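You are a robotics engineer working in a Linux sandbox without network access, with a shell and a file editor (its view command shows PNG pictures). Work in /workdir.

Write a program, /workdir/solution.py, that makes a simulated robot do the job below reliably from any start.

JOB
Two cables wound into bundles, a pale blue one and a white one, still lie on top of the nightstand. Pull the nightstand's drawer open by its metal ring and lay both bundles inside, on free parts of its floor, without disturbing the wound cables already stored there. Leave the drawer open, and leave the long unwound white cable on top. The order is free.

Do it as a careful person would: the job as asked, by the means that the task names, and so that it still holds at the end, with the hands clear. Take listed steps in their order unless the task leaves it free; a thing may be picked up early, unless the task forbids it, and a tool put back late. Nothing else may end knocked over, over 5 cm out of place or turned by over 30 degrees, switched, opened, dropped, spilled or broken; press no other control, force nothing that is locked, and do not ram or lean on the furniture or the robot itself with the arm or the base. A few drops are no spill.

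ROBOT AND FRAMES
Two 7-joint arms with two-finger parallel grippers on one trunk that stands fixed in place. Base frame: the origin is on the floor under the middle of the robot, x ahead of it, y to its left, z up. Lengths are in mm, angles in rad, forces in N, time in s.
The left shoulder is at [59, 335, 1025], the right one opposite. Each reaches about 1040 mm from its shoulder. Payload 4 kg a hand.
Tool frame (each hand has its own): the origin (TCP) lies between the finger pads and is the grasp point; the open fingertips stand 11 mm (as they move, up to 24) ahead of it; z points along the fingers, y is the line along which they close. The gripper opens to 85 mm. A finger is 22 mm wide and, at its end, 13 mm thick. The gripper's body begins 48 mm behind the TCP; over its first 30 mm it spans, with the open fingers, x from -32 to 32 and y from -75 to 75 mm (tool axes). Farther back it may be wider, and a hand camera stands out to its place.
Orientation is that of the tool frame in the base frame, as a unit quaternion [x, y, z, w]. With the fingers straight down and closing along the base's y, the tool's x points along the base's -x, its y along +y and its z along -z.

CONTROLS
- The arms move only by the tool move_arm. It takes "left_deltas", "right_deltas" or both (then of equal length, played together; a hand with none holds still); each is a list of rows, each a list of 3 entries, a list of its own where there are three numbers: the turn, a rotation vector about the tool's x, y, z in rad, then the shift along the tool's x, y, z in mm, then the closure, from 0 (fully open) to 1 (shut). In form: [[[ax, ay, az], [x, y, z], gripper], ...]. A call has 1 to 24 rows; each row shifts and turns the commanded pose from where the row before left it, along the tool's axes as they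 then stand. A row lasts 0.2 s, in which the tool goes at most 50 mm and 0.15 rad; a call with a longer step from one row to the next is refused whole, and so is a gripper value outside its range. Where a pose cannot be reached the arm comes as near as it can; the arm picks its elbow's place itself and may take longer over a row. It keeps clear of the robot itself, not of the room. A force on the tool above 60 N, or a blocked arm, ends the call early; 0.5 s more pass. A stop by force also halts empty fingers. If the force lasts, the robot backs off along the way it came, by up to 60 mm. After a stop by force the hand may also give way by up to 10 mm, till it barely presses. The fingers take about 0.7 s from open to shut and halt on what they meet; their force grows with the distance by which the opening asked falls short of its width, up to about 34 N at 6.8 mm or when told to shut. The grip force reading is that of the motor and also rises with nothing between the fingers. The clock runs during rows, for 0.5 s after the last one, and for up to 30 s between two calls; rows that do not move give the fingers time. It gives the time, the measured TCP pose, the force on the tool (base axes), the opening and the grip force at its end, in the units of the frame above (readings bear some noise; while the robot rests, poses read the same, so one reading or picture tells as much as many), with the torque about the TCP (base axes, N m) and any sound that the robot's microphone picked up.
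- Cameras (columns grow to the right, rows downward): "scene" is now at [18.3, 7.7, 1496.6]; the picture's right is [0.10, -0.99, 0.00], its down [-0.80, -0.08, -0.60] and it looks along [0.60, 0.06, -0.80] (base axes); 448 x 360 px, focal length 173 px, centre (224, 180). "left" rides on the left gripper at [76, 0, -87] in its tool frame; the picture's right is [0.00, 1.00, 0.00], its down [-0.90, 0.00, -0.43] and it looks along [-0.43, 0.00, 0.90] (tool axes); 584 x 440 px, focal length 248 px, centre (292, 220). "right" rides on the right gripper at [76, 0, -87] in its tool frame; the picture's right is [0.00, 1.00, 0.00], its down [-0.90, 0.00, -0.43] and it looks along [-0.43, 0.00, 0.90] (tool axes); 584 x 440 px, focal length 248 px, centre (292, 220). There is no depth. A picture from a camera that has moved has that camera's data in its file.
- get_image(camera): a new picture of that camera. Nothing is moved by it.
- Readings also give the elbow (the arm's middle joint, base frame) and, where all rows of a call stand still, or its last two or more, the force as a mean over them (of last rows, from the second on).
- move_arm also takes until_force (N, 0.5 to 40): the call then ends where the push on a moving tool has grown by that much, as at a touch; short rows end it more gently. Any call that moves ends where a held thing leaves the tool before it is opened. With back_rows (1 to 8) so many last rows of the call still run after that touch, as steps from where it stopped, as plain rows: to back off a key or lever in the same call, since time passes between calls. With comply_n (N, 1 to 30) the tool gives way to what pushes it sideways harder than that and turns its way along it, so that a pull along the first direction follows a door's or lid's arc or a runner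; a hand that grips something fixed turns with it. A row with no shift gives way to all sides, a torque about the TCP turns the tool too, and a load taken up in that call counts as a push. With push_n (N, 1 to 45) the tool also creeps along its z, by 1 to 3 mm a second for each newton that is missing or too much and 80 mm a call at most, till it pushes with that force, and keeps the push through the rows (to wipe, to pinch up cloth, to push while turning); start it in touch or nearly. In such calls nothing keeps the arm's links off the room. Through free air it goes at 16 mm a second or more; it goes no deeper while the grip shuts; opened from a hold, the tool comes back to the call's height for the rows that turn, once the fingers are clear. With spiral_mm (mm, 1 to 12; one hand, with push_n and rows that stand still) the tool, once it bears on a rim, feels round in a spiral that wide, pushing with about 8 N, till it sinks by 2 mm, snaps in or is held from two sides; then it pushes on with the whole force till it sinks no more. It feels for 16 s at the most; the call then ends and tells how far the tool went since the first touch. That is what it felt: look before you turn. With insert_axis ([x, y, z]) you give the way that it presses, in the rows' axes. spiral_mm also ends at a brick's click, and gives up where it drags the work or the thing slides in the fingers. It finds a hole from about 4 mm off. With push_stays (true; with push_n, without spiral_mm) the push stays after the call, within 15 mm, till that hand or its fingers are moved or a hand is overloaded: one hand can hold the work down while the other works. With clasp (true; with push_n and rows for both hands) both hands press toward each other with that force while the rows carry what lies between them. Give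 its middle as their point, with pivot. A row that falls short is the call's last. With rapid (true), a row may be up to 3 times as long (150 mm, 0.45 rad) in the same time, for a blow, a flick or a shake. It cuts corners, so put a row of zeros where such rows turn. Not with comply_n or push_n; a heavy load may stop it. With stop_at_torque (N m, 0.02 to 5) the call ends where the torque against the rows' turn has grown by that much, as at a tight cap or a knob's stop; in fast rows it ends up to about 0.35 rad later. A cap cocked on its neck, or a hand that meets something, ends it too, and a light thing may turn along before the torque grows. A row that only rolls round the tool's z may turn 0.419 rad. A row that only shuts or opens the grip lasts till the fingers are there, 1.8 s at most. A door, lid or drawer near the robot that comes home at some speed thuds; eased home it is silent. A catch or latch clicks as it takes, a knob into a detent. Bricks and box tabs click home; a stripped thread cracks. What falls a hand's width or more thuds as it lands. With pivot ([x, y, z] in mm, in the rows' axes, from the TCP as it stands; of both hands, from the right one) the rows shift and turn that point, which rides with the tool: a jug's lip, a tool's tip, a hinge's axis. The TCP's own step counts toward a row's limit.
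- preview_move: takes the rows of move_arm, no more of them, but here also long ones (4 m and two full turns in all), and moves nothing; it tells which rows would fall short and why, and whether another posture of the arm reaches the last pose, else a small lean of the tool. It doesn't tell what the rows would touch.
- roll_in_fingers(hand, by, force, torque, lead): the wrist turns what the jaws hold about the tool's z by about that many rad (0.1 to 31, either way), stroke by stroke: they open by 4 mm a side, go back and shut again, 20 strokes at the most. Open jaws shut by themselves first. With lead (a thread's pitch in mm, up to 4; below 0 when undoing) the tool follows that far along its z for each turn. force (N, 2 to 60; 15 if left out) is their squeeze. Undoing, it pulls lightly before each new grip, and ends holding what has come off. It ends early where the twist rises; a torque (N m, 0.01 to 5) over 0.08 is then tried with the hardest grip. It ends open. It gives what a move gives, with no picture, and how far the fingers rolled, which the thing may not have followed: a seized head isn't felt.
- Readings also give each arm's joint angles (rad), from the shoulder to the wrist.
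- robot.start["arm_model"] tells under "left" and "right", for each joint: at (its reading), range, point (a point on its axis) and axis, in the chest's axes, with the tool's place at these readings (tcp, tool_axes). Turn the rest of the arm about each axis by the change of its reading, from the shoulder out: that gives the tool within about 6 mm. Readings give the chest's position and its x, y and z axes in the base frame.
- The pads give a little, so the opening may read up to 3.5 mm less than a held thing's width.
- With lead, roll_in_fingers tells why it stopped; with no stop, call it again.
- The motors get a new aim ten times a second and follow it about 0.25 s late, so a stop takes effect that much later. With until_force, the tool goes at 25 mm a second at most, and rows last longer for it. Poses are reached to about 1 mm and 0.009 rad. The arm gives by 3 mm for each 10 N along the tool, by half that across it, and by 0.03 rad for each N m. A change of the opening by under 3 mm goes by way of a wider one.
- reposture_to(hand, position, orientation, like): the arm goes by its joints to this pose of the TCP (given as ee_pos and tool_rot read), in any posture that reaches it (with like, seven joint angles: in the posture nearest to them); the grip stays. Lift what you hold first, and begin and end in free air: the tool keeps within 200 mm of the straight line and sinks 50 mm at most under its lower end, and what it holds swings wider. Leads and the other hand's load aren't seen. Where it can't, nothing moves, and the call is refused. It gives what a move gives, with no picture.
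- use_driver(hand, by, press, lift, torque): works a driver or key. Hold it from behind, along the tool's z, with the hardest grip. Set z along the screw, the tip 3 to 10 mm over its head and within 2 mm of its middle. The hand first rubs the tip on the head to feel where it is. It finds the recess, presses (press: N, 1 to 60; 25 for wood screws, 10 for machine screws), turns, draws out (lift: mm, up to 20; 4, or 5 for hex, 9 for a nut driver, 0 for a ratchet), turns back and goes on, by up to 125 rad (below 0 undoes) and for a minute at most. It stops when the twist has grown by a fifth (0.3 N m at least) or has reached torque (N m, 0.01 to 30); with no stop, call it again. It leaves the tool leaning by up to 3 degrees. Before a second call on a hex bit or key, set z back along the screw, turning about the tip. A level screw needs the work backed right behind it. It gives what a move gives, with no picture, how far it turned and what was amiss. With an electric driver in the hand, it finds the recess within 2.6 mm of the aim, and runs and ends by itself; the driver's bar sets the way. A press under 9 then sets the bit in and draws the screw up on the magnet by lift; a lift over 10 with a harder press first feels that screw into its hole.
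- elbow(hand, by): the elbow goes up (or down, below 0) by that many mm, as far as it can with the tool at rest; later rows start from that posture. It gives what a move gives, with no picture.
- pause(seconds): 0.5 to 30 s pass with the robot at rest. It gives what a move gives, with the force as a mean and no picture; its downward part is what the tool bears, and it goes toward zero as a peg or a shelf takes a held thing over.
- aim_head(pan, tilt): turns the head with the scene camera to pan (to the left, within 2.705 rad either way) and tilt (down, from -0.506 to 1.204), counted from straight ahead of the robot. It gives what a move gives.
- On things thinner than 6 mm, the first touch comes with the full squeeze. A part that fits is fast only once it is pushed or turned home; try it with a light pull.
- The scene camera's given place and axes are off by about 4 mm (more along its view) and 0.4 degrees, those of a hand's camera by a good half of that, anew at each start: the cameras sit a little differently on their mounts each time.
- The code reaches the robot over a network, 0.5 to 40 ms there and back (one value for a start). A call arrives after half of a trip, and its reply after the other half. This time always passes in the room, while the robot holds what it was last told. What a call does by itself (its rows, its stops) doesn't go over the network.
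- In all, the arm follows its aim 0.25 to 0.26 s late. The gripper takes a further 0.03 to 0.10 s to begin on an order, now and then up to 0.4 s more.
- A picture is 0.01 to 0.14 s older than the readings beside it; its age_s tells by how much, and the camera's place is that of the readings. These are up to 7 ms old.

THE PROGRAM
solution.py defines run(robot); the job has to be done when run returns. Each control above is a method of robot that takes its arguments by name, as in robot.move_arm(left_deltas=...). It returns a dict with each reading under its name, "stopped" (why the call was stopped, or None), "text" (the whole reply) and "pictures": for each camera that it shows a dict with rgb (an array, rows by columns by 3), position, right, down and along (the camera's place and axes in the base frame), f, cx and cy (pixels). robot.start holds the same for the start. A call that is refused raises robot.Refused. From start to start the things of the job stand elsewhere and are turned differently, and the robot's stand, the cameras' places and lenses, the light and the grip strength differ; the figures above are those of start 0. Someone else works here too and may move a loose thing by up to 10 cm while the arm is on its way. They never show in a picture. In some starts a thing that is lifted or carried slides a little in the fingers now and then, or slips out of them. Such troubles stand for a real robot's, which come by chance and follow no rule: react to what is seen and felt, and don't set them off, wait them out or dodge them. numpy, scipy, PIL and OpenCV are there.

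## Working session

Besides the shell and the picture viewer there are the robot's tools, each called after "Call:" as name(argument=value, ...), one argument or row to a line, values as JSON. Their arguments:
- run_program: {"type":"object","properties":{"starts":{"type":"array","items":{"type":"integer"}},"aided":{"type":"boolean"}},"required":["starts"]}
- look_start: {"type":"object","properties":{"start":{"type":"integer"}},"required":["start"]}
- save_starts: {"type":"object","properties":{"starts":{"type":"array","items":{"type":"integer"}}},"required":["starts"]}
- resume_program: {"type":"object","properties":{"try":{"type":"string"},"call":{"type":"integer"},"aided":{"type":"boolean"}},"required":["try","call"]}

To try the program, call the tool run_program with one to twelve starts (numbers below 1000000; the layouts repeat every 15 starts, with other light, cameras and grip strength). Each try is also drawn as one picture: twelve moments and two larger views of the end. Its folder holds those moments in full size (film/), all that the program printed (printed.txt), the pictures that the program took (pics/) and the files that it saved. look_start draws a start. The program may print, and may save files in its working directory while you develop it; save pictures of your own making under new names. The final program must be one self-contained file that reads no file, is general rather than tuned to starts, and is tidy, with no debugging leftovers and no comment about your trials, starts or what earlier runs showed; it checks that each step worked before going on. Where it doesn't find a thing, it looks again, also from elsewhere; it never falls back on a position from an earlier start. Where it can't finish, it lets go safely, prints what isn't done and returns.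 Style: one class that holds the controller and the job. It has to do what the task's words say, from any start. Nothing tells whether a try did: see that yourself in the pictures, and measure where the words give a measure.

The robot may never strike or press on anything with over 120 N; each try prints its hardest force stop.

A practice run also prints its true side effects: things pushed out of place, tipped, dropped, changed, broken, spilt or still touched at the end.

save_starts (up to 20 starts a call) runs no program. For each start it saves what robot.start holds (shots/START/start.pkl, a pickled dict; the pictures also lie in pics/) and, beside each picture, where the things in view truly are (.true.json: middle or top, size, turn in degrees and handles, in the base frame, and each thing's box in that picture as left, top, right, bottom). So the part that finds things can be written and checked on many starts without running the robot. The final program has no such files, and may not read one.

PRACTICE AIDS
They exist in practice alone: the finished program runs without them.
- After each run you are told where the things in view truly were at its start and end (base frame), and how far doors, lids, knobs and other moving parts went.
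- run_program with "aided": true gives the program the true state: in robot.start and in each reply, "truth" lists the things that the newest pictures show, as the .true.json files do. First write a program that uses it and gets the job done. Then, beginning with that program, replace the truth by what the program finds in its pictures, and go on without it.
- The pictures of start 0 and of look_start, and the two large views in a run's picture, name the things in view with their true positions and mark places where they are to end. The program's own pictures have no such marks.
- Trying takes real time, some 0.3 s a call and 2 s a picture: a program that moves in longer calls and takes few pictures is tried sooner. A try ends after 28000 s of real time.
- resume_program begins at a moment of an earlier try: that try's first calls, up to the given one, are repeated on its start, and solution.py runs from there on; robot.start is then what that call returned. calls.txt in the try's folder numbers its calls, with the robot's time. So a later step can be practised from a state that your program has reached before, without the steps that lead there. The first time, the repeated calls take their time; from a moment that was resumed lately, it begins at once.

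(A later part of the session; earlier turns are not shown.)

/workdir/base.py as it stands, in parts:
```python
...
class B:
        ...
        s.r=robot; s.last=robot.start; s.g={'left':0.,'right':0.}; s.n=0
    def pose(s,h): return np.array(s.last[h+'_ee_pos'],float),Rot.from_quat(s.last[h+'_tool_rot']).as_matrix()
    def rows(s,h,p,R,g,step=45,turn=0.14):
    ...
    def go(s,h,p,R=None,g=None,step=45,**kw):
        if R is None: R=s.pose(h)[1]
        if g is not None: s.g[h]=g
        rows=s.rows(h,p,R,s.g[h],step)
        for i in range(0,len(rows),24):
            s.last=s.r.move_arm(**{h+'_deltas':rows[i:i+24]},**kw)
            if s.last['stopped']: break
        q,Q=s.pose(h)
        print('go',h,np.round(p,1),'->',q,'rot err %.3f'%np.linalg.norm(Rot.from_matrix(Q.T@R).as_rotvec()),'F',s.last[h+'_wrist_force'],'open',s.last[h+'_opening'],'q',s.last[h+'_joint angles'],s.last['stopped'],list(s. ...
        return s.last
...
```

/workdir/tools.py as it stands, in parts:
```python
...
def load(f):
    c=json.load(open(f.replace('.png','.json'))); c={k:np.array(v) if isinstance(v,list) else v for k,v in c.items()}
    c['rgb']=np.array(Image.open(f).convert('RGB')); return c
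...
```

View /workdir/v/a.png

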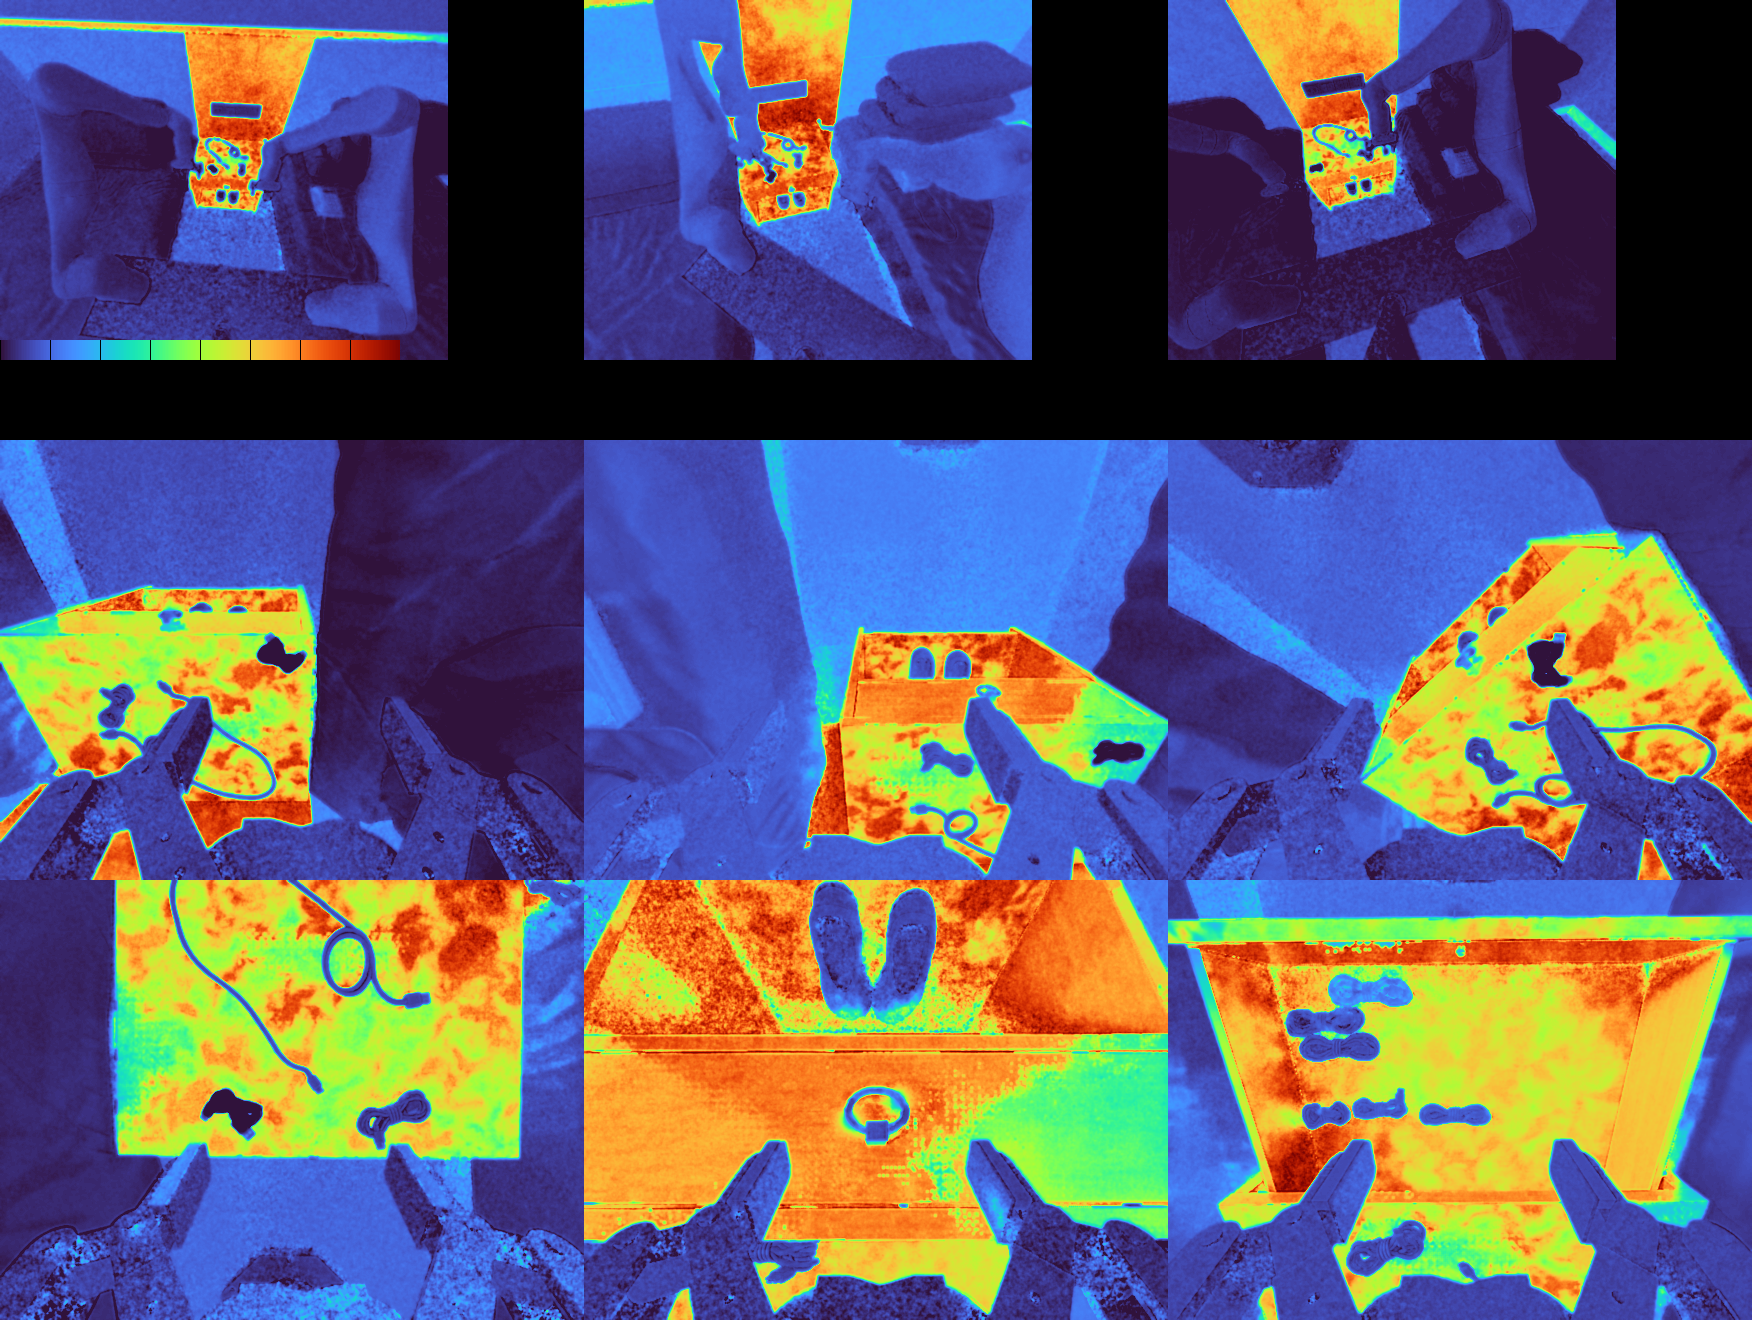

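```bash
cd /workdir; cat > job.py <<'E'
"""Pull the nightstand's drawer open by its ring and lay the two cable bundles from the top inside.

Lengths are in mm and angles in rad. Once the nightstand is found, all places are given in its
frame: the origin is on the floor under the middle of its front, x points into it, y to the left
and z up. A pose is a pair of the TCP's place and a matrix whose columns are the tool's axes.
"""
from itertools import product
from types import SimpleNamespace

import cv2
import numpy as np
from scipy import ndimage
from scipy.spatial import cKDTree
from scipy.spatial.transform import Rotation

HANDS = ("left", "right")
X, Y, Z = np.eye(3)
DEGREE = np.pi / 180

# The furniture's dimensions.
TOP_Z, TOP_HALF_WIDTH, TOP_DEPTH = 520, 277, 425
RIM_Z, FLOOR_Z, FLOOR_HALF_WIDTH, PANEL = 500, 390, 235, 20
RING_Z, RING_STANDOFF, RING_HALF_WIDTH, RING_HALF_HEIGHT = 435, 12, 21, 16
BED_Z, PILLOW_Z, PILLOW_Y = 565, 900, 400
BUNDLE_MID_Z = 13

# The hand's dimensions.
FULL_OPENING, PAD_HALF_WIDTH, FINGER_THICKNESS = 85, 11, 13
CAMERA_IN_TOOL = np.array([76.0, 0.0, -87.0])
WRIST_BEHIND_TCP, WRIST_REACH = 310, 724

# The job's settings.
PULL, OPEN_ENOUGH = 285, 255
BUNDLES, TRIES = 2, 10
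HOVER, CARRY_LIFT = 95, 40
CHART_X, CHART_Y = np.arange(-320.0, 440.0), np.arange(-300.0, 301.0)


class DrawerJob:
    """The arms' controller, the vision and the steps of the job."""

    def __init__(self, robot):
        self.robot = robot
        self.reading = robot.start
        self.origin, self.turn = np.zeros(3), np.eye(3)
        self.closure = dict.fromkeys(HANDS, 0.0)
        self.parked = set()
        self.pulled = 0.0
        self.in_drawer = None
        self.astray = None
        self.stowed = 0
        self.holder = None

    # ------------------------------------------------------------------ geometry

    @staticmethod
    def rotation(vector):
        return Rotation.from_rotvec(vector).as_matrix()

    @staticmethod
    def tool_axes(heading, pitch, roll=0.0):
        """Fingers down with the camera toward heading; pitch leans them that way, roll across."""
        return Rotation.from_euler("ZXY", [heading, roll + np.pi, pitch]).as_matrix()

    @staticmethod
    def tip_ahead(opening):
        """How far the fingertips stand ahead of the TCP: they close along an arc."""
        return np.sqrt(57.0 ** 2 - (opening / 2 - 4.7) ** 2) * 0.92 - 28.3

    @classmethod
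    def finger_boxes(cls, opening):
        """The fingers, their links and the palm as (low corner, high corner) in the tool frame."""
        tip, half = cls.tip_ahead(opening), opening / 2
        side = [((-PAD_HALF_WIDTH, half, tip - 40), (PAD_HALF_WIDTH, half + FINGER_THICKNESS, tip)),
                ((-19, half - 4, -60), (19, half + 30, tip - 40)),
                ((-19, 40, -60), (19, 75, -36))]
        mirrored = [((a[0], -b[1], a[2]), (b[0], -a[1], b[2])) for a, b in side]
        return side + mirrored + [((-32, -75, -85), (32, 75, -50))]

    @classmethod
    def hand_points(cls, opening):
        """Points that fill the hand with its wrist and cameras, in the tool frame."""
        boxes = cls.finger_boxes(opening) + [((62, -17, -120), (102, 17, -78)),
                                             ((40, -48, -185), (88, 48, -140))]
        points = [point for low, high in boxes for point in product(
            *(np.linspace(a, b, 2 + int((b - a) / 14)) for a, b in zip(low, high)))]
        points += [(46 * np.cos(a), 46 * np.sin(a), z)
                   for a in np.arange(16) * np.pi / 8 for z in range(-350, -89, 13)]
        return np.array(points)

    def room_clearance(self, pose, opening):
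        """The least distance of the hand, fingertips aside, from the furniture."""
        points = self.hand_points(opening)
        points = points[points[:, 2] < -15] @ pose[1].T + pose[0]
        points[:, 1] = abs(points[:, 1])
        far = 3000
        boxes = [((0, 0, 0), (far, TOP_HALF_WIDTH, TOP_Z)),
                 ((TOP_DEPTH - 10, 0, 0), (far, far, far)),
                 ((-self.pulled, 0, 0), (PANEL - self.pulled, TOP_HALF_WIDTH, RIM_Z)),
                 ((-self.pulled, FLOOR_HALF_WIDTH, 0), (0, far, RIM_Z)),
                 ((-far, TOP_HALF_WIDTH + 30, 0), (far, far, BED_Z)),
                 ((-50, PILLOW_Y, 0), (far, far, PILLOW_Z))]
        return min(np.linalg.norm(points - np.clip(points, low, high), axis=1).min()
                   for low, high in boxes)

    def from_base(self, point):
        return (np.asarray(point, float) - self.origin) @ self.turn

    def shift_frame(self, x, y, yaw):
        self.origin = self.origin + self.turn @ [x, y, 0]
        self.turn = self.turn @ self.rotation(yaw * Z)

    def shoulder(self, hand):
        """The shoulder's place in the base frame."""
        start = self.robot.start
        joint = start["arm_model"][hand]["point"][1]
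        return np.array(start["chest position"]) + np.array(joint) @ np.array(start["chest axes"])

    def stretch(self, hand, position, axes):
        """The distance from shoulder to wrist with the tool at this place (or these places)."""
        wrist = position - WRIST_BEHIND_TCP * axes[:, 2]
        return np.linalg.norm(wrist - self.from_base(self.shoulder(hand)), axis=-1)

    def hands_by_distance(self, point):
        return sorted(HANDS, key=lambda h: np.linalg.norm(self.from_base(self.shoulder(h)) - point))

    # ------------------------------------------------------------------ arm control

    def pose(self, hand):
        axes = Rotation.from_quat(self.reading[hand + "_tool_rot"]).as_matrix()
        return self.from_base(self.reading[hand + "_ee_pos"]), self.turn.T @ axes

    def opening(self, hand):
        return self.reading[hand + "_opening"]

    def rows(self, hand, path, step, turn):
        """The rows that take the tool through these poses, none longer than step and turn."""
        rows = []
        position, axes = self.pose(hand)
        for goal, goal_axes in path:
            spin = Rotation.from_matrix(axes.T @ goal_axes).as_rotvec()
            shift = goal - position
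            count = 1 + int(max(np.linalg.norm(shift) / step, np.linalg.norm(spin) / turn))
            for k in range(count):
                local = shift @ axes @ self.rotation(spin * k / count)
                rows.append([(spin / count).tolist(), (local / count).tolist(), self.closure[hand]])
            position, axes = goal, goal_axes
        return rows

    def feasible(self, hand, path):
        rows = self.rows(hand, path, np.inf, np.inf)
        try:
            reply = self.robot.preview_move(**{hand + "_deltas": rows})
        except self.robot.Refused:
            return False
        return "fall short" not in reply["text"]

    def follow(self, hand, path, step=45, turn=0.14, **options):
        """Move through the poses and tell whether the tool arrived unhindered."""
        self.parked.discard(hand)
        rows = self.rows(hand, path, step, turn)
        for first in range(0, len(rows), 24):
            self.reading = self.robot.move_arm(**{hand + "_deltas": rows[first:first + 24]}, **options)
            if self.reading["stopped"]:
                return False
        return np.linalg.norm(self.pose(hand)[0] - path[-1][0]) < 10

    def nudge(self, hand, shift, **options):
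        position, axes = self.pose(hand)
        return self.follow(hand, [(position + shift, axes)], **options)

    def grip(self, hand, opening):
        """Set the fingers to this opening; 0 squeezes what is between them."""
        self.closure[hand] = float(np.clip(1 - opening / FULL_OPENING, 0, 1))
        still = [[0, 0, 0], [0, 0, 0], self.closure[hand]]
        self.reading = self.robot.move_arm(**{hand + "_deltas": [still]})

    def route(self, hand, goal, then=()):
        """A way to the goal, rolling either way round, from which the arm can go on as given."""
        position, axes = self.pose(hand)
        swing = Rotation.align_vectors([goal[1][:, 2]], [axes[:, 2]])[0].as_rotvec()
        twist = Rotation.from_matrix((self.rotation(swing) @ axes).T @ goal[1]).as_rotvec()[2]
        for roll in (twist, twist - np.copysign(2 * np.pi, twist)):
            parts = np.linspace(0, 1, 3 + int(abs(roll)))[1:]
            path = [(position + (goal[0] - position) * part,
                     self.rotation(swing * part) @ axes @ self.rotation(roll * part * Z))
                    for part in parts]
            if self.feasible(hand, path + list(then)):
                return path
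        return None

    def travel(self, hand, goal, then=()):
        """Bring the empty hand to the goal with the other one out of the way."""
        for other in HANDS:
            if other != hand:
                self.park(other)
        path = self.route(hand, goal, then)
        return path is not None and self.follow(hand, path)

    def rise(self, hand, height):
        lack = height - self.pose(hand)[0][2]
        if lack > 5:
            self.nudge(hand, lack * Z)

    def park(self, hand):
        """Bring the hand to rest high up in front of its own shoulder."""
        if hand in self.parked:
            return
        self.rise(hand, BED_Z + 100)
        shoulder = self.shoulder(hand)
        outward = np.sign(shoulder[1]) * Y
        place = self.from_base(shoulder + 380 * X + 30 * outward - 190 * Z)
        path = self.route(hand, (place, self.turn.T @ self.tool_axes(0, 10 * DEGREE)))
        self.follow(hand, path or [(place, self.pose(hand)[1])])
        self.parked.add(hand)

    # ------------------------------------------------------------------ vision

    def project(self, view, points):
        """The column and row at which the view shows these points."""
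        rays = np.asarray(points, float) @ self.turn.T + self.origin - view.position
        depth = np.maximum(rays @ view.along, 1.0)
        return np.stack([view.cx - 0.5 + view.f * (rays @ view.right) / depth,
                         view.cy - 0.5 + view.f * (rays @ view.down) / depth], axis=-1)

    def sample(self, view, image, points):
        """The image's values at these points, and 0 where they are out of the picture."""
        pixels = np.moveaxis(self.project(view, points)[..., ::-1], -1, 0)
        return ndimage.map_coordinates(image.astype(np.float32), pixels, order=1)

    def outline(self, view, corners):
        """The pixels that the convex body with these corners covers."""
        mask = np.zeros(view.rgb.shape[:2], np.uint8)
        pixels = np.clip(self.project(view, corners), -20000, 20000).round().astype(np.int32)
        return cv2.fillConvexPoly(mask, cv2.convexHull(pixels), 1) > 0

    def analyse(self, picture, hand=None):
        """Add to a picture where it shows red wood, where pale things, and where it is unblocked."""
        view = SimpleNamespace(**picture)
        red, green, _ = cv2.split(cv2.GaussianBlur(view.rgb.astype(np.float32), (0, 0), 0.6))
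        redness = (red - green) / (red + green + 4)
        redness -= np.median(redness[redness < 0.12])
        view.wood = np.clip((redness - 0.07) / 0.12, 0, 1)
        view.pale = np.clip((0.19 - redness) / 0.12, 0, 1)
        blocked = np.zeros(redness.shape, bool)
        if hand:
            position, axes = self.pose(hand)
            for box in self.finger_boxes(min(self.opening(hand), FULL_OPENING)):
                blocked |= self.outline(view, np.array(list(product(*zip(*box)))) @ axes.T + position)
        view.clear = ~ndimage.binary_dilation(blocked, iterations=7)
        return view

    def snap(self, camera):
        picture = self.robot.get_image(camera=camera)["pictures"][camera]
        return self.analyse(picture, camera if camera in HANDS else None)

    def views(self, eyes, pitch):
        """Yield hand-camera pictures from those of these places that a hand can get to."""
        axes = self.tool_axes(0, pitch)
        for eye in eyes:
            hands = sorted(self.hands_by_distance(eye), key=lambda h: h in self.parked)
            for hand in hands:
                self.closure[hand] = 0.0
                if self.travel(hand, (np.array(eye) - axes @ CAMERA_IN_TOOL, axes)):
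                    yield self.snap(hand)
                    break

    def fit(self, view, inside, outside, spans, steps):
        """The shift (x, y, yaw) that best puts the inside points on wood and the others off it."""
        shifts = np.array(list(product(*(np.arange(-a, a + b / 2, b) for a, b in zip(spans, steps)))))
        evidence = (view.wood - 0.5) * view.clear
        scores = np.zeros(len(shifts))
        for yaw in np.unique(shifts[:, 2]):
            chosen = shifts[:, 2] == yaw
            for points, sign in ((inside, 1), (outside, -1)):
                moved = np.array(points) @ self.rotation(yaw * Z).T + (shifts[chosen] * (1, 1, 0))[:, None]
                scores[chosen] += sign * self.sample(view, evidence, moved).mean(axis=1)
        return shifts[scores.argmax()], scores.max()

    def chart(self, view, level):
        """Seen from above, the cables on the top or on the drawer's floor, and what is in view."""
        if level == TOP_Z:
            window = product((2, TOP_DEPTH), (2 - TOP_HALF_WIDTH, TOP_HALF_WIDTH - 2), (TOP_Z,))
            bounds = np.ones((len(CHART_X), len(CHART_Y)), bool)
        else:
            front = PANEL - self.pulled
            window = product((front, 0), (-FLOOR_HALF_WIDTH, FLOOR_HALF_WIDTH), (RIM_Z,))
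            bounds = np.outer((CHART_X > front) & (CHART_X < 20), abs(CHART_Y) < FLOOR_HALF_WIDTH)
        usable = ndimage.binary_erosion(self.outline(view, list(window)), iterations=2) & view.clear
        grid = np.stack(np.meshgrid(CHART_X, CHART_Y, [level + BUNDLE_MID_Z], indexing="ij"), -1)[:, :, 0]
        seen = (self.sample(view, usable, grid) > 0.9) & bounds
        cables = (self.sample(view, view.pale, grid) > 0.5) & seen
        return SimpleNamespace(level=level, seen=seen, cables=self.opened(cables, 1.2))

    @staticmethod
    def distance_to(mask):
        return cv2.distanceTransform((~mask).astype(np.uint8), cv2.DIST_L2, 5)

    @classmethod
    def opened(cls, mask, radius):
        """The parts of the mask that hold a disc of this radius."""
        return cls.distance_to(cls.distance_to(~mask) > radius) <= radius

    @staticmethod
    def points_of(mask):
        return np.argwhere(mask) + (CHART_X[0], CHART_Y[0])

    def bundles(self, chart, known=None):
        """The thick, compact shapes in the chart, other than the known ones."""
        cables = chart.cables if known is None else chart.cables & (self.distance_to(known) > 4)
        holes, count = ndimage.label(~cables)
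        solid = cables | (np.bincount(holes.ravel(), minlength=count + 1) < 450)[holes]
        pieces, _ = ndimage.label(solid)
        cores, _ = ndimage.label(self.opened(solid, 8))
        found = []
        for label in np.flatnonzero(np.bincount(cores.ravel())[1:] > 350) + 1:
            core = cores == label
            shape = pieces == pieces[core][0]
            if np.ptp(np.argwhere(shape), axis=0).max() > 135:
                shape &= self.distance_to(core) < 5
            points = self.points_of(shape)
            if len(points) > 1100 and not any((shape & b.shape).any() for b in found):
                found.append(SimpleNamespace(
                    shape=shape, points=points, centre=points.mean(axis=0), level=chart.level,
                    others=self.points_of(chart.cables & ~shape),
                    whole=chart.seen[self.distance_to(shape) < 3].all()))
        return found

    # ------------------------------------------------------------------ finding the nightstand

    def find_roughly(self, view):
        """Place the frame by the nightstand's outline in a picture of the head's camera."""
        across = np.linspace(25 - TOP_HALF_WIDTH, TOP_HALF_WIDTH - 25, 5)
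        beside = (-TOP_HALF_WIDTH - 35, TOP_HALF_WIDTH + 35)
        inside = [*product((30, 150, 270), across, (TOP_Z,)), *product((0,), across, (90, 250, 420))]
        outside = [*product((-30, -90), across, (0,)), *product((0,), beside, (90, 250, 420)),
                   *product((30, 150), beside, (TOP_Z,))]
        self.origin, self.turn = np.array([700.0, 0, 0]), np.eye(3)
        for spans, steps in (((480, 900, 84 * DEGREE), (30, 30, 7 * DEGREE)),
                             ((40, 40, 10 * DEGREE), (8, 8, 2 * DEGREE))):
            shift, score = self.fit(view, inside, outside, spans, steps)
            self.shift_frame(*shift)
        return score > 0.6

    def find_exactly(self, view):
        """Correct the frame by the top's edges in a picture from above."""
        def edges(insets):
            across = np.linspace(20 - TOP_HALF_WIDTH, TOP_HALF_WIDTH - 20, 20)
            sides = [side * (TOP_HALF_WIDTH - inset) for inset in insets for side in (-1, 1)]
            return [*product(insets, across, (TOP_Z,)), *product(range(20, 260, 24), sides, (TOP_Z,))]

        for insets, spans, steps in (((8, 25), (80, 80, 18 * DEGREE), (8, 8, 2 * DEGREE)),
                                     ((2, 5, 10), (10, 10, 2.5 * DEGREE), (2, 2, 0.5 * DEGREE)),
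                                     ((1, 2, 4), (2, 2, 0.6 * DEGREE), (0.5, 0.5, 0.1 * DEGREE))):
            shift, score = self.fit(view, edges(insets), edges([-i for i in insets]), spans, steps)
            self.shift_frame(*shift)
        score = self.fit(view, edges((6,)), edges((-6,)), (0, 0, 0), (1, 1, 1))[1]
        return score > 0.7 and self.from_base(view.position)[0] > 5

    def find_nightstand(self):
        found = self.find_roughly(self.analyse(self.robot.start["pictures"]["scene"]))
        for pan in (0.0, 0.6, -0.6):
            if not found:
                for hand in HANDS:
                    self.park(hand)
                self.reading = self.robot.aim_head(pan=pan, tilt=0.9)
                found = self.find_roughly(self.snap("scene"))
        if found:
            for view in self.views([(70, 0, 920), (70, 0, 900), (40, 60, 880), (40, -60, 880)], 15 * DEGREE):
                if self.find_exactly(view):
                    return
        raise RuntimeError("the nightstand was not found")

    # ------------------------------------------------------------------ opening the drawer

    def find_ring(self, view):
        """The middle of the ring on the drawer's front, or None."""
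        angles = np.arange(32) * np.pi / 16
        places = np.array(list(product([-self.pulled - RING_STANDOFF], np.arange(-40, 40.1, 0.5),
                                       RING_Z + np.arange(-25, 25.1, 0.5))))

        def paleness(growth):
            oval = np.stack([0 * angles, (RING_HALF_WIDTH + growth) * np.cos(angles),
                             (RING_HALF_HEIGHT + growth) * np.sin(angles)], axis=1)
            return self.sample(view, (1 - view.wood) * view.clear, places[:, None] + oval).mean(axis=1)

        scores = (paleness(-1) + paleness(1) - paleness(-6) - paleness(6)) / 2
        return places[scores.argmax()] if scores.max() > 0.3 else None

    def ring_pose(self, ring, axes):
        """The pose with the ring's sides just inside the fingertips."""
        return ring - axes @ (-4, 0, self.tip_ahead(2 * RING_HALF_WIDTH + 5) - 9), axes

    def reach_for_ring(self):
        """Bring a hand in front of the ring in a posture that lasts for the whole pull."""
        ring = np.array([-self.pulled - RING_STANDOFF, 0, RING_Z])
        for lean, hand in product((24, 30, 18), self.hands_by_distance(ring - 100 * X)):
            position, axes = self.ring_pose(ring, self.tool_axes(np.pi, -lean * DEGREE))
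            before = position - 40 * X
            end = position + (self.pulled - PULL - RING_HALF_HEIGHT) * X + RING_HALF_HEIGHT * Z
            way = [(p, axes) for p in (before, position, end, end + 120 * Z)]
            if self.travel(hand, (before + 230 * Z, axes), then=way):
                self.grip(hand, 64)
                if self.follow(hand, way[:1], step=30):
                    return hand, axes
                self.rise(hand, BED_Z + 100)
        raise RuntimeError("no hand can reach the drawer's ring")

    def pinch_ring(self, hand, axes):
        """Find the ring, feel for the drawer's front and shut the fingers on the ring's sides."""
        for shift in (0 * X, -30 * X, 30 * Z):
            if shift.any():
                self.nudge(hand, shift)
            ring = self.find_ring(self.snap(hand))
            if ring is not None:
                break
        else:
            return False
        position, _ = self.ring_pose(ring, axes)
        self.follow(hand, [(position - 14 * X, axes)], step=15)
        if self.follow(hand, [(position + 14 * X, axes)], step=3, until_force=3):
            return False
        self.nudge(hand, -3.5 * X)
        self.grip(hand, 0)
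        return self.holds_ring(hand)

    def holds_ring(self, hand):
        return abs(self.opening(hand) - 2 * RING_HALF_WIDTH - 4) < 7

    def pull_ring(self, hand, axes):
        """Swing the ring up about its hinge and draw the drawer out gently."""
        hinge = self.pose(hand)[0] + RING_HALF_HEIGHT * Z
        arc = [(hinge - RING_HALF_HEIGHT * (np.sin(a) * X + np.cos(a) * Z), axes)
               for a in np.linspace(0, 80 * DEGREE, 6)[1:]]
        going = self.follow(hand, arc, step=5)
        start, before = self.pose(hand)[0], self.pulled
        while going and self.holds_ring(hand) and self.pulled < PULL - 5:
            ahead = min(PULL, self.pulled + 75) - before
            sideways = np.array(self.reading[hand + "_wrist_force"]) @ self.turn * (0, 1, 0)
            goal = np.array([start[0] - ahead, self.pose(hand)[0][1], arc[-1][0][2]]) + 0.1 * sideways
            going = self.follow(hand, [(goal, axes)], step=5, until_force=20)
            self.pulled = before + start[0] - self.pose(hand)[0][0]

    def measure_drawer(self, view):
        """Update how far the drawer is out from its front's edge in a picture from above."""
        across = np.linspace(-FLOOR_HALF_WIDTH, FLOOR_HALF_WIDTH, 24)
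        inside, outside = (list(product(side * np.array([1, 3, 6, 12]) - PULL / 2, across, (RIM_Z,)))
                           for side in (1, -1))
        shift, score = self.fit(view, inside, outside, (PULL / 2 + 25, 0, 0), (1, 1, 1))
        if score > 0.5:
            self.pulled = max(0.0, PULL / 2 - shift[0])
        return score > 0.5

    def survey_drawer(self):
        """Measure the drawer and chart its floor."""
        middle = -0.6 * self.pulled + 20
        for view in self.views([(middle, 0, 830), (middle - 30, 50, 850), (70, 0, 920)], 8 * DEGREE):
            if self.measure_drawer(view):
                return self.chart(view, FLOOR_Z)
        raise RuntimeError("the drawer cannot be seen")

    def open_drawer(self):
        for _ in range(4):
            hand, axes = self.reach_for_ring()
            if self.pinch_ring(hand, axes):
                self.pull_ring(hand, axes)
            self.grip(hand, 64)
            self.nudge(hand, -8 * X + 25 * Z, step=10)
            self.rise(hand, BED_Z + 100)
            self.in_drawer = self.survey_drawer()
            print(f"The drawer is out by {self.pulled:.0f} mm.")
            if self.pulled > OPEN_ENOUGH:
                return
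        raise RuntimeError("the drawer does not come out far enough")

    # ------------------------------------------------------------------ planning a transfer

    @staticmethod
    def pinch(bundle, heading):
        """The best pinch across the bundle with the pads along heading, or None."""
        frame = np.array([[np.cos(heading), -np.sin(heading)], [np.sin(heading), np.cos(heading)]])
        along, across = ((bundle.points - bundle.centre) @ frame).T
        others = (bundle.others - bundle.centre) @ frame
        options = []
        for offset in range(-12, 13, 2):
            band = abs(along - offset) <= PAD_HALF_WIDTH
            if not band.any():
                continue
            low, high = across[band].min(), across[band].max()
            middle, width = (low + high) / 2, high - low
            first, second = along[band & (across < low + 2.5)], along[band & (across > high - 2.5)]
            skew = max(0, first.min() - second.max(), second.min() - first.max())
            needed = 2 * abs(across[abs(along - offset) <= PAD_HALF_WIDTH + 6] - middle).max()
            gap = min(needed + 14, FULL_OPENING)
            outside = abs(others - (offset, middle)) - (PAD_HALF_WIDTH + 4, gap / 2 + FINGER_THICKNESS)
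            room = outside.max(axis=1).min(initial=20)
            if needed < FULL_OPENING - 8:
                cost = width / 8 + abs(offset) / 8 + skew / 5 + np.clip(6 - room, 0, 30) / 3
                options.append(SimpleNamespace(cost=cost, width=width, gap=gap,
                                               centre=bundle.centre + frame @ (offset, middle)))
        return min(options, key=lambda option: option.cost, default=None)

    def grasp_for(self, hand, bundle, pinch, heading, pitch, roll):
        """The pinch as a pose with this lean, the fingertips just above the surface; or None."""
        axes = self.tool_axes(heading, pitch, roll)
        tilt_x, tilt_y, steepness = abs(axes[2])
        lowest = max(self.tip_ahead(w) * steepness + PAD_HALF_WIDTH * tilt_x + (w / 2 + 7) * tilt_y
                     for w in (pinch.gap, pinch.width))
        back = (lowest + 2.5 - BUNDLE_MID_Z) / steepness
        position = np.append(pinch.centre, bundle.level + BUNDLE_MID_Z) - back * axes[:, 2]
        bite = self.tip_ahead(pinch.width) - back + 4 * tilt_x
        stretch = self.stretch(hand, position, axes)
        if stretch > WRIST_REACH or bite < 3:
            return None
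        cost = (pinch.cost + abs(pitch - 10 * DEGREE) * 2.5 + abs(roll) * 5 + max(0, 9 - bite) / 3
                + max(0, stretch - WRIST_REACH + 20) / 25)
        return SimpleNamespace(hand=hand, position=position, axes=axes, gap=pinch.gap, cost=cost,
                               width=pinch.width, heading=heading)

    def grasps(self, bundle, current=None):
        """The grasps within reach, best first; those like the current one are preferred."""
        leans = list(product(np.arange(-10, 56, 5) * DEGREE, np.arange(-16, 17, 4) * DEGREE))
        found = []
        for heading in np.arange(48) * np.pi / 24:
            pinch = self.pinch(bundle, heading)
            for hand in HANDS if pinch else ():
                options = [self.grasp_for(hand, bundle, pinch, heading, *lean) for lean in leans]
                options = sorted(filter(None, options), key=lambda grasp: grasp.cost)
                found += options[:1]
        for grasp in found if current else ():
            grasp.cost += 2 * (grasp.hand != current.hand) + 1 - np.cos(grasp.heading - current.heading)
            grasp.cost -= 0.3 * (grasp.heading == current.heading)
        return sorted(found, key=lambda grasp: grasp.cost)

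    def spots(self, bundle, grasp):
        """Poses that lay the bundle, level as it was, on free floor: the best one for each turn."""
        taken = self.in_drawer.cables | ~self.in_drawer.seen
        if bundle.level == FLOOR_Z:
            taken &= self.distance_to(bundle.shape) > 5
        room = self.distance_to(taken)
        from_cables = self.distance_to(taken & self.in_drawer.cables)
        hand = self.hand_points(grasp.gap) @ grasp.axes.T
        height = grasp.position[2] - bundle.level + FLOOR_Z
        hand[:, 2] += height
        footprint = np.vstack([bundle.points[::25] - grasp.position[:2], hand[hand[:, 2] < FLOOR_Z + 35, :2]])
        places = np.array(list(product(np.arange(PANEL - self.pulled, 0, 6),
                                       np.arange(-FLOOR_HALF_WIDTH, FLOOR_HALF_WIDTH, 6), [height])))
        found = []
        for yaw in np.arange(-8, 9) * 15 * DEGREE:
            turn = self.rotation(yaw * Z)
            axes, parts = turn @ grasp.axes, hand @ turn.T
            sunk = parts[parts[:, 2] < RIM_Z + 12]
            walls = np.min([places[:, 0] + sunk[:, 0].min() + self.pulled - PANEL,
                            -places[:, 0] - parts[parts[:, 2] < TOP_Z + 12, 0].max(),
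                            FLOOR_HALF_WIDTH - places[:, 1] - sunk[:, 1].max(),
                            FLOOR_HALF_WIDTH + places[:, 1] + sunk[:, 1].min()], axis=0)
            usable = (walls > 10) & (self.stretch(grasp.hand, places, axes) < WRIST_REACH - 5)
            if not usable.any():
                continue
            covered = places[usable, None, :2] + footprint @ turn[:2, :2].T - (CHART_X[0], CHART_Y[0])
            cells = tuple(np.moveaxis(np.clip(covered.round().astype(int), 0, np.array(room.shape) - 1), -1, 0))
            margin = room[cells].min(axis=1)
            score = (np.minimum(margin, 35) + np.minimum(walls[usable], 25)
                     + 0.15 * from_cables[cells].min(axis=1) - 6 * abs(yaw) - 1000 * (margin < 10))
            if score.max() > -500:
                found.append((score.max(), places[usable][score.argmax()], axes, yaw))
        return [spot[1:] for spot in sorted(found, key=lambda spot: -spot[0])]

    def carry_path(self, grasp, spot):
        """From the grasp a little up, across with the bundle level, and down to the spot."""
        place, _, yaw = spot
        height = grasp.position[2] + CARRY_LIFT + (TOP_Z - FLOOR_Z) * (grasp.position[2] < TOP_Z)
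        start, end = np.append(grasp.position[:2], height), np.append(place[:2], height)
        path = [(start, grasp.axes)]
        path += [(start + (end - start) * part, self.rotation(yaw * part ** 2 * Z) @ grasp.axes)
                 for part in (0.4, 0.7, 1)]
        return path + [spot[:2]]

    def plans(self, bundle, current=None):
        """Yield grasps that keep clear of the furniture, each with a way into the drawer."""
        for grasp in self.grasps(bundle, current)[:30]:
            if self.room_clearance((grasp.position, grasp.axes), grasp.gap) > 6:
                grasp.hover = (grasp.position - HOVER * grasp.axes[:, 2], grasp.axes)
                for spot in self.spots(bundle, grasp)[:2]:
                    yield grasp, self.carry_path(grasp, spot)

    # ------------------------------------------------------------------ moving a bundle

    def survey_top(self):
        """The bundles on the top; if none shows while some are missing, look from elsewhere."""
        for view in self.views([(70, 0, 920), (110, 110, 880), (110, -110, 880)], 20 * DEGREE):
            found = self.bundles(self.chart(view, TOP_Z))
            if found or self.stowed >= BUNDLES:
                return found
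        return []

    def home_in(self, bundle):
        """Hover over the bundle and look until it lies where the plan has it; give that plan."""
        current = None
        for _ in range(5):
            for grasp, carry in self.plans(bundle, current):
                if self.travel(grasp.hand, grasp.hover, then=[(grasp.position, grasp.axes)] + carry):
                    break
            else:
                return None
            if current and np.linalg.norm(grasp.position - current.position) < 12 and bundle.whole \
                    and np.trace(grasp.axes.T @ current.axes) > 2.95:
                return grasp, carry
            current = grasp
            seen = self.bundles(self.chart(self.snap(grasp.hand), bundle.level))
            distances = [np.linalg.norm(b.centre - bundle.centre) for b in seen]
            if min(distances, default=np.inf) > 120:
                return None
            bundle = seen[np.argmin(distances)]
        return None

    def holds_bundle(self, hand):
        return self.opening(hand) > 8

    def pick(self, grasp):
        hand = grasp.hand
        self.grip(hand, grasp.gap)
        self.follow(hand, [(grasp.position - 35 * grasp.axes[:, 2], grasp.axes)], step=20)
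        if self.follow(hand, [(grasp.position, grasp.axes)], step=4, until_force=4):
            self.snap(hand)
            self.grip(hand, 0)
            if self.holds_bundle(hand):
                self.holder = hand
                return True
        return False

    def lay_down(self, hand, carry):
        """Carry the bundle to its spot and lower it till it touches."""
        place, axes = carry[-1]
        for part in (carry[:1], carry[1:-1], [(place + 25 * Z, axes)]):
            if not (self.follow(hand, part, step=20, turn=0.1) and self.holds_bundle(hand)):
                return False
            self.snap(hand)
        self.follow(hand, [(place - Z, axes)], step=3, until_force=3)
        return True

    def let_go(self, hand, gap):
        self.grip(hand, gap)
        self.holder = None
        self.nudge(hand, -30 * self.pose(hand)[1][:, 2], step=10)
        self.rise(hand, BED_Z + 60)

    def transfer(self, bundle):
        plan = self.home_in(bundle)
        if plan is None:
            return
        grasp, carry = plan
        if self.pick(grasp):
            self.lay_down(grasp.hand, carry)
        self.let_go(grasp.hand, grasp.gap)
        before, self.in_drawer = self.in_drawer, self.survey_drawer()
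        fresh = self.bundles(self.in_drawer, before.cables)
        self.stowed += len(fresh)
        print("fresh", [b.centre for b in fresh])

    # ------------------------------------------------------------------ the job

    def run(self):
        self.find_nightstand()
        self.open_drawer()
        for _ in range(TRIES):
            left_over = self.survey_top()
            if not left_over:
                break
            self.transfer(max(left_over, key=lambda bundle: bundle.centre[1]))
        for hand in HANDS:
            self.park(hand)


def run(robot):
    DrawerJob(robot).run()
E
cat > t_rough.py <<'E'
from tools import *
import job,os,time
from types import SimpleNamespace as NS
for i in sorted(int(i) for i in os.listdir('shots')):
    s=start(i); j=job.DrawerJob(NS(start=s)); t=time.time()
    sc=[]
    f=j.fit
    def fit(*a):
        r=f(*a); sc.append(r[1]); return r
    j.fit=fit
    ok=j.find_roughly(j.analyse(s['pictures']['scene']))
    d=json.load(open(f'shots/{i}/pics/000_scene.true.json'))['things'][0]
    ax=np.array(d['axis']); ax/=np.linalg.norm(ax); o=np.array(d['centre'])+180*ax; o[2]=0
    print(i,ok,np.round(sc,2),np.round(j.from_base(o)[:2]),round(np.degrees(np.arctan2(*(-ax@j.turn)[1::-1])),1),round(time.time()-t,1))
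E
python3 t_rough.py
```

```text
0 True [0.82 0.89] [  1. -10.] -4.0 0.5
1 True [0.88 0.92] [12. -2.] -2.0 0.5
2 True [0.83 0.86] [36.  8.] 0.0 0.5
3 True [0.91 0.95] [ 12. -12.] -2.0 0.5
4 True [0.94 0.95] [12. -0.] -2.0 0.8
5 True [0.89 0.91] [14.  8.] -2.0 0.6
6 True [0.74 0.81] [-0.  4.] 2.0 0.7
7 True [0.84 0.9 ] [6. 3.] 6.0 0.7
8 True [0.86 0.89] [-8. -0.] 0.0 0.7
9 True [0.87 0.94] [ 0. -5.] 2.0 0.8
10 True [0.73 0.8 ] [14. -8.] -2.0 0.8
11 True [0.88 0.91] [-14. -10.] -2.0 0.8
12 True [0.82 0.86] [ 26. -10.] 2.0 0.8
13 True [0.84 0.85] [  0. -10.] 1.0 0.9
14 True [0.8  0.86] [-4. -1.] -1.0 0.8
15 True [0.87 0.91] [-22.   1.] -4.0 0.8
16 True [0.79 0.83] [  6. -10.] 0.0 0.8
17 True [0.92 0.94] [-2.  0.] -2.0 0.8
18 True [0.79 0.88] [ 20. -13.] 2.0 0.8
19 True [0.86 0.9 ] [-26.  -0.] 0.0 0.8
20 True [0.84 0.88] [22. 22.] -4.0 0.8
21 True [0.82 0.85] [23.  0.] 3.0 0.8
22 True [0.87 0.88] [20.  2.] 0.0 0.8
23 True [0.77 0.86] [-16.  -7.] -2.0 0.8
24 True [0.78 0.86] [24.  3.] -2.0 0.8
25 True [0.81 0.87] [25. -5.] 1.0 0.8
26 True [0.86 0.89] [-7. 28.] -5.0 0.8
27 True [0.9  0.93] [ 1. 11.] 4.0 0.8
28 True [0.86 0.89] [ 8. -2.] -2.0 0.8
29 True [0.84 0.91] [15. -2.] 0.0 0.8
30 True [0.9  0.93] [ 2. 20.] 0.0 0.8
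31 True [0.87 0.91] [-1. 15.] -4.0 0.8
32 True [0.88 0.93] [ 28. -16.] 0.0 0.8
33 True [0.86 0.89] [  5. -20.] 2.0 0.8
34 True [0.77 0.83] [12.  8.] 0.0 0.8
35 True [0.8  0.87] [-18. -16.] 0.0 0.5
36 True [0.88 0.93] [-8.  4.] 2.0 0.5
37 True [0.92 0.97] [ 3. 11.] 4.0 0.5
38 True [0.91 0.93] [8. 1.] 4.0 0.5
39 True [0.79 0.87] [ 22. -20.] 0.0 0.5
40 True [0.8  0.85] [30. -7.] 2.0 0.6
41 True [0.88 0.88] [ 8. -2.] -2.0 0.8
42 True [0.87 0.92] [26.  9.] -2.0 0.7
43 True [0.8  0.86] [11. -3.] -3.0 0.7
44 True [0.84 0.91] [ 20. -24.] 0.0 0.5
45 True [0.85 0.93] [-4. -1.] -2.0 0.8
46 True [0.83 0.84] [19. 21.] 2.0 0.6
47 True [0.92 0.97] [-10.   1.] -2.0 0.7
48 True [0.83 0.86] [ 28. -11.] 2.0 0.5
49 True [0.82 0.85] [-26.   9.] -2.0 0.6
50 True [0.92 0.93] [20.  8.] -2.0 0.5
51 True [0.79 0.89] [-0.  4.] 2.0 0.5
52 True [0.8  0.88] [20.  1.] -2.0 0.6
53 True [0.84 0.88] [-14.   1.] -2.0 0.5
59 True [0.93 0.97] [16.  6.] -1.0 0.8
```

```bash
cd /workdir; cat > shim.py <<'E'


import time as _time, pickle as _pickle
class _Debug(DrawerJob):
    n = 0
    def log(s, *a): print(f"[{s.reading['t']:.1f}]", *a)
    def follow(s, hand, path, **kw):
        ok = super().follow(hand, path, **kw); r = s.reading
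        s.log('follow', hand, np.round(path[-1][0]), 'err', np.round(s.pose(hand)[0]-path[-1][0], 1), 'F', r[hand+'_wrist_force'], 'op', r[hand+'_opening'], 'q', np.round(r[hand+'_joint angles'], 1).tolist(), 'elb', round(r[hand+'_elbow'][2]), ok, r['stopped'] or '', [l for l in r['text'].split('\n') if 'reach' in l or 'sound' in l or 'heard' in l] or '')
        return ok
    def grip(s, hand, w):
        super().grip(hand, w); s.log('grip', round(w), s.opening(hand), s.reading[hand+'_grip_force'], s.reading['stopped'] or '')
    def feasible(s, hand, path):
        rows = s.rows(hand, path, np.inf, np.inf)
        try: t = s.robot.preview_move(**{hand+'_deltas': rows})['text']
        except s.robot.Refused as e: s.log('REFUSED', e); return False
        if 'fall short' in t: s.log('  preview', len(rows), t[:150])
        return 'fall short' not in t
    def snap(s, cam):
        v = super().snap(cam); s.n += 1
        d = {k: getattr(v, k) for k in ('rgb', 'position', 'right', 'down', 'along', 'f', 'cx', 'cy')}
        import sys; who = sys._getframe(1).f_code.co_name
        if who == 'views': who = sys._getframe(2).f_code.co_name
        _pickle.dump(dict(pic=d, cam=cam, who=who, origin=s.origin, turn=s.turn, pulled=s.pulled, reading={k: x for k, x in s.reading.items() if k != 'pictures'}), open(f's{s.n:02d}_{who}.pkl', 'wb'))
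        return v
    def find_exactly(s, v):
        r = super().find_exactly(v); s.log('EXACT', r, s.origin.round(1), np.degrees(np.arctan2(s.turn[1, 0], s.turn[0, 0])).round(2)); return r
    def find_ring(s, v):
        r = super().find_ring(v); s.log('RING', r); return r
    def bundles(s, *a, **k):
        r = super().bundles(*a, **k); s.log('BUNDLES', [(b.level, (s.origin[:2]+s.turn[:2, :2]@b.centre).round().tolist(), len(b.points), bool(b.whole)) for b in r]); return r
    def pick(s, g):
        z = g.axes[:, 2]; s.log('PICK', g.hand, g.position.round(), 'head', round(np.degrees(g.heading)), 'tilt', round(np.degrees(np.arccos(-z[2]))), 'roll', round(np.degrees(np.arcsin(g.axes[2, 1]))), 'w', round(g.width), 'gap', round(g.gap), 'cost', round(g.cost, 1)); return super().pick(g)
def run(robot):
    t = _time.time(); j = _Debug(robot); j.run(); print('real', round(_time.time()-t))
    print('.\n'*0)
E
cat > dev.sh <<'E'
#!/bin/sh
cat /workdir/job.py /workdir/shim.py > /workdir/solution.py
E
chmod +x dev.sh; ./dev.sh
```

```text
(no output)
```

Call:
run_program(
  starts=[4],
)

```text
start 4: the program ran to its end; ended at 134 s after 93 calls; force stops 0; side effects: none; picture: runs/008_start4/film.png
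truly, at the start (base frame, mm): nightstand drawer middle [900.0, 0.0, 419.0], slid to 0.0 (shut 0.0, open 300.0); wound cable middle [772.0, 77.0, 529.0], turned -156.0 degrees; wound cable middle [834.0, -105.0, 534.0], turned -68.0 degrees; handset middle [564.0, -577.0, 606.0], turned -90.0 degrees; seven key middle [547.0, -634.0, 585.0], slid to -0.0 (shut 0.0, open 2.0); four key middle [571.0, -634.0, 585.0], slid to -0.0 (shut 0.0, open 2.0); star key middle [523.0, -634.0, 585.0], slid to -0.0 (shut 0.0, open 2.0); one key middle [595.0, -634.0, 585.0], slid to -0.0 (shut 0.0, open 2.0); telephone middle [565.0, -625.0, 571.0], turned -90.0 degrees
truly, at the end (base frame, mm): nightstand drawer middle [615.0, 0.0, 419.0], slid to 285.2 (shut 0.0, open 300.0); wound cable middle [561.0, 138.0, 399.0], turned -159.0 degrees; nightstand drawer top [595.0, 0.0, 390.0], turned -90.0 degrees; wound cable middle [573.0, -15.0, 404.0], turned -82.0 degrees; handset middle [564.0, -577.0, 606.0], turned -90.0 degrees; star key middle [523.0, -634.0, 585.0], slid to -0.0 (shut 0.0, open 2.0); seven key middle [547.0, -634.0, 585.0], slid to -0.0 (shut 0.0, open 2.0); four key middle [571.0, -634.0, 585.0], slid to -0.0 (shut 0.0, open 2.0); zero key middle [523.0, -656.0, 585.0], slid to -0.0 (shut 0.0, open 2.0); telephone middle [565.0, -625.0, 571.0], turned -90.0 degrees; eight key middle [547.0, -656.0, 585.0], slid to -0.0 (shut 0.0, open 2.0); one key middle [595.0, -634.0, 585.0], slid to -0.0 (shut 0.0, open 2.0); handset cord middle [322.0, -633.0, 559.0]; five key middle [571.0, -656.0, 585.0], slid to -0.0 (shut 0.0, open 2.0); hash key middle [523.0, -678.0, 585.0], slid to -0.0 (shut 0.0, open 2.0); two key middle [595.0, -656.0, 585.0], slid to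 -0.0 (shut 0.0, open 2.0)
truly, parts that move: nightstand drawer slides from 0 (shut) to 300 (open) mm: 0 at the start, 0 to 285.2 on the way, 285.2 at the end; seven key slides from 0 (shut) to 2 (open) mm: -0 at the start, -0 to -0 on the way, -0 at the end; four key slides from 0 (shut) to 2 (open) mm: -0 at the start, -0 to -0 on the way, -0 at the end; star key slides from 0 (shut) to 2 (open) mm: -0 at the start, -0 to -0 on the way, -0 at the end; one key slides from 0 (shut) to 2 (open) mm: -0 at the start, -0 to -0 on the way, -0 at the end; five key slides from 0 (shut) to 2 (open) mm: -0 at the start, -0 to -0 on the way, -0 at the end; two key slides from 0 (shut) to 2 (open) mm: -0 at the start, -0 to -0 on the way, -0 at the end; three key slides from 0 (shut) to 2 (open) mm: -0 at the start, -0 to -0 on the way, -0 at the end
 0.  -0.1] F [1.4, 0.2, -0.1] op 85.5 q [0.3, 1.5, 0.0, 1.0, 1.3, -0.5, -0.8] elb 1059 True  
[100.2] BUNDLES [(520, [838.0, -105.0], 3631, True)]
[102.7] follow left [ 64. -43. 608.] err [-0.1 -0.5 -0.7] F [1.1, 0.0, -0.2] op 85.5 q [0.3, 1.5, 0.0, 1.1, 1.1, -0.5, -0.7] elb 1065 True  
[102.7] BUNDLES [(520, [839.0, -104.0], 3564, True)]
[105.0] follow left [ 65. -33. 599.] err [ 0.6 -0.1  1.1] F [-0.6, -0.9, 0.2] op 85.5 q [0.3, 1.5, 0.0, 1.0, 1.1, -0.6, -0.6] elb 1046 True  
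[105.0] PICK left [113. -95. 544.] head 307 tilt 55 roll 0 w 38 gap 61 cost 8.7
[106.1] grip 61 61.3 0.0 
[107.5] follow left [ 95. -72. 564.] err [ 0.1 -0.3  0.6] F [0.4, 0.0, -0.1] op 61.3 q [0.3, 1.7, 0.0, 0.7, 1.3, -0.5, -1.0] elb 972 True  
[109.8] follow left [113. -95. 544.] err [ 0.2 -0.4  0.4] F [0.0, 0.1, 0.1] op 61.3 q [0.4, 1.8, 0.2, 0.4, 1.5, -0.5, -1.3] elb 912 True  
[111.6] grip 0 43.7 30.0 
[112.8] follow left [113. -95. 584.] err [-0.5  0.6 -0.8] F [-0.4, -0.3, 0.2] op 43.7 q [0.4, 1.7, 0.1, 0.6, 1.4, -0.5, -1.2] elb 968 True  
[116.7] follow left [-141.   -1.  584.] err [-0.2 -1.9 -0.5] F [-0.3, -0.1, -0.5] op 43.7 q [0.3, 1.5, 0.1, 1.7, 0.9, -1.0, -0.1] elb 1074 True  
[118.9] follow left [-141.   -1.  439.] err [-0.2  1.3 -0.3] F [0.3, 0.3, -0.4] op 43.7 q [0.3, 1.8, 0.1, 1.3, 0.9, -1.0, -0.1] elb 930 True  
[121.6] follow left [-141.   -1.  413.] err [ 0.7 -0.3  0.2] F [0.1, -0.2, 1.1] op 43.7 q [0.3, 1.9, 0.1, 1.2, 1.0, -1.0, -0.1] elb 903 False stopped in row 9 (left hand): the force on the tool changed by as much as was asked; the commanded pose now lies on the row's line, as far along as the tool got 
[122.6] grip 61 61.6 0.0 
[123.7] follow left [-150.   21.  431.] err [ 0.4  0.5 -0.1] F [0.0, 0.5, 0.0] op 61.6 q [0.2, 1.8, 0.1, 1.3, 1.0, -1.0, -0.1] elb 923 True  
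[125.4] follow left [-149.   22.  625.] err [-1.4  0.1 -0.6] F [-0.3, -1.0, -0.5] op 61.6 q [0.3, 1.4, 0.1, 1.8, 1.0, -1.0, -0.1] elb 1116 True  
[128.4] follow left [-212.   -0.  733.] err [-0.  -1.2  1. ] F [0.4, -0.1, -0.2] op 85.2 q [0.5, 0.9, -0.3, 1.6, 0.6, 0.6, -1.2] elb 1279 True  
[128.4] BUNDLES [(390, [578.0, -14.0], 3341, True)]
fresh [array([-138.70757258,  -13.50254415])]
[130.7] follow left [ 28.  -0. 812.] err [-0.   1.5 -1.8] F [0.1, -0.1, 0.0] op 85.2 q [0.4, 1.1, -0.3, 0.8, 0.6, 1.0, -0.8] elb 1208 True  
[130.7] BUNDLES []
[134.2] follow left [-278.  366.  835.] err [ 0.3 -0.5  0.5] F [-0.5, 0.4, 0.3] op 85.2 q [-0.5, 0.5, -0.5, 2.2, 0.5, 0.4, -0.4] elb 1400 True  
real 163
```

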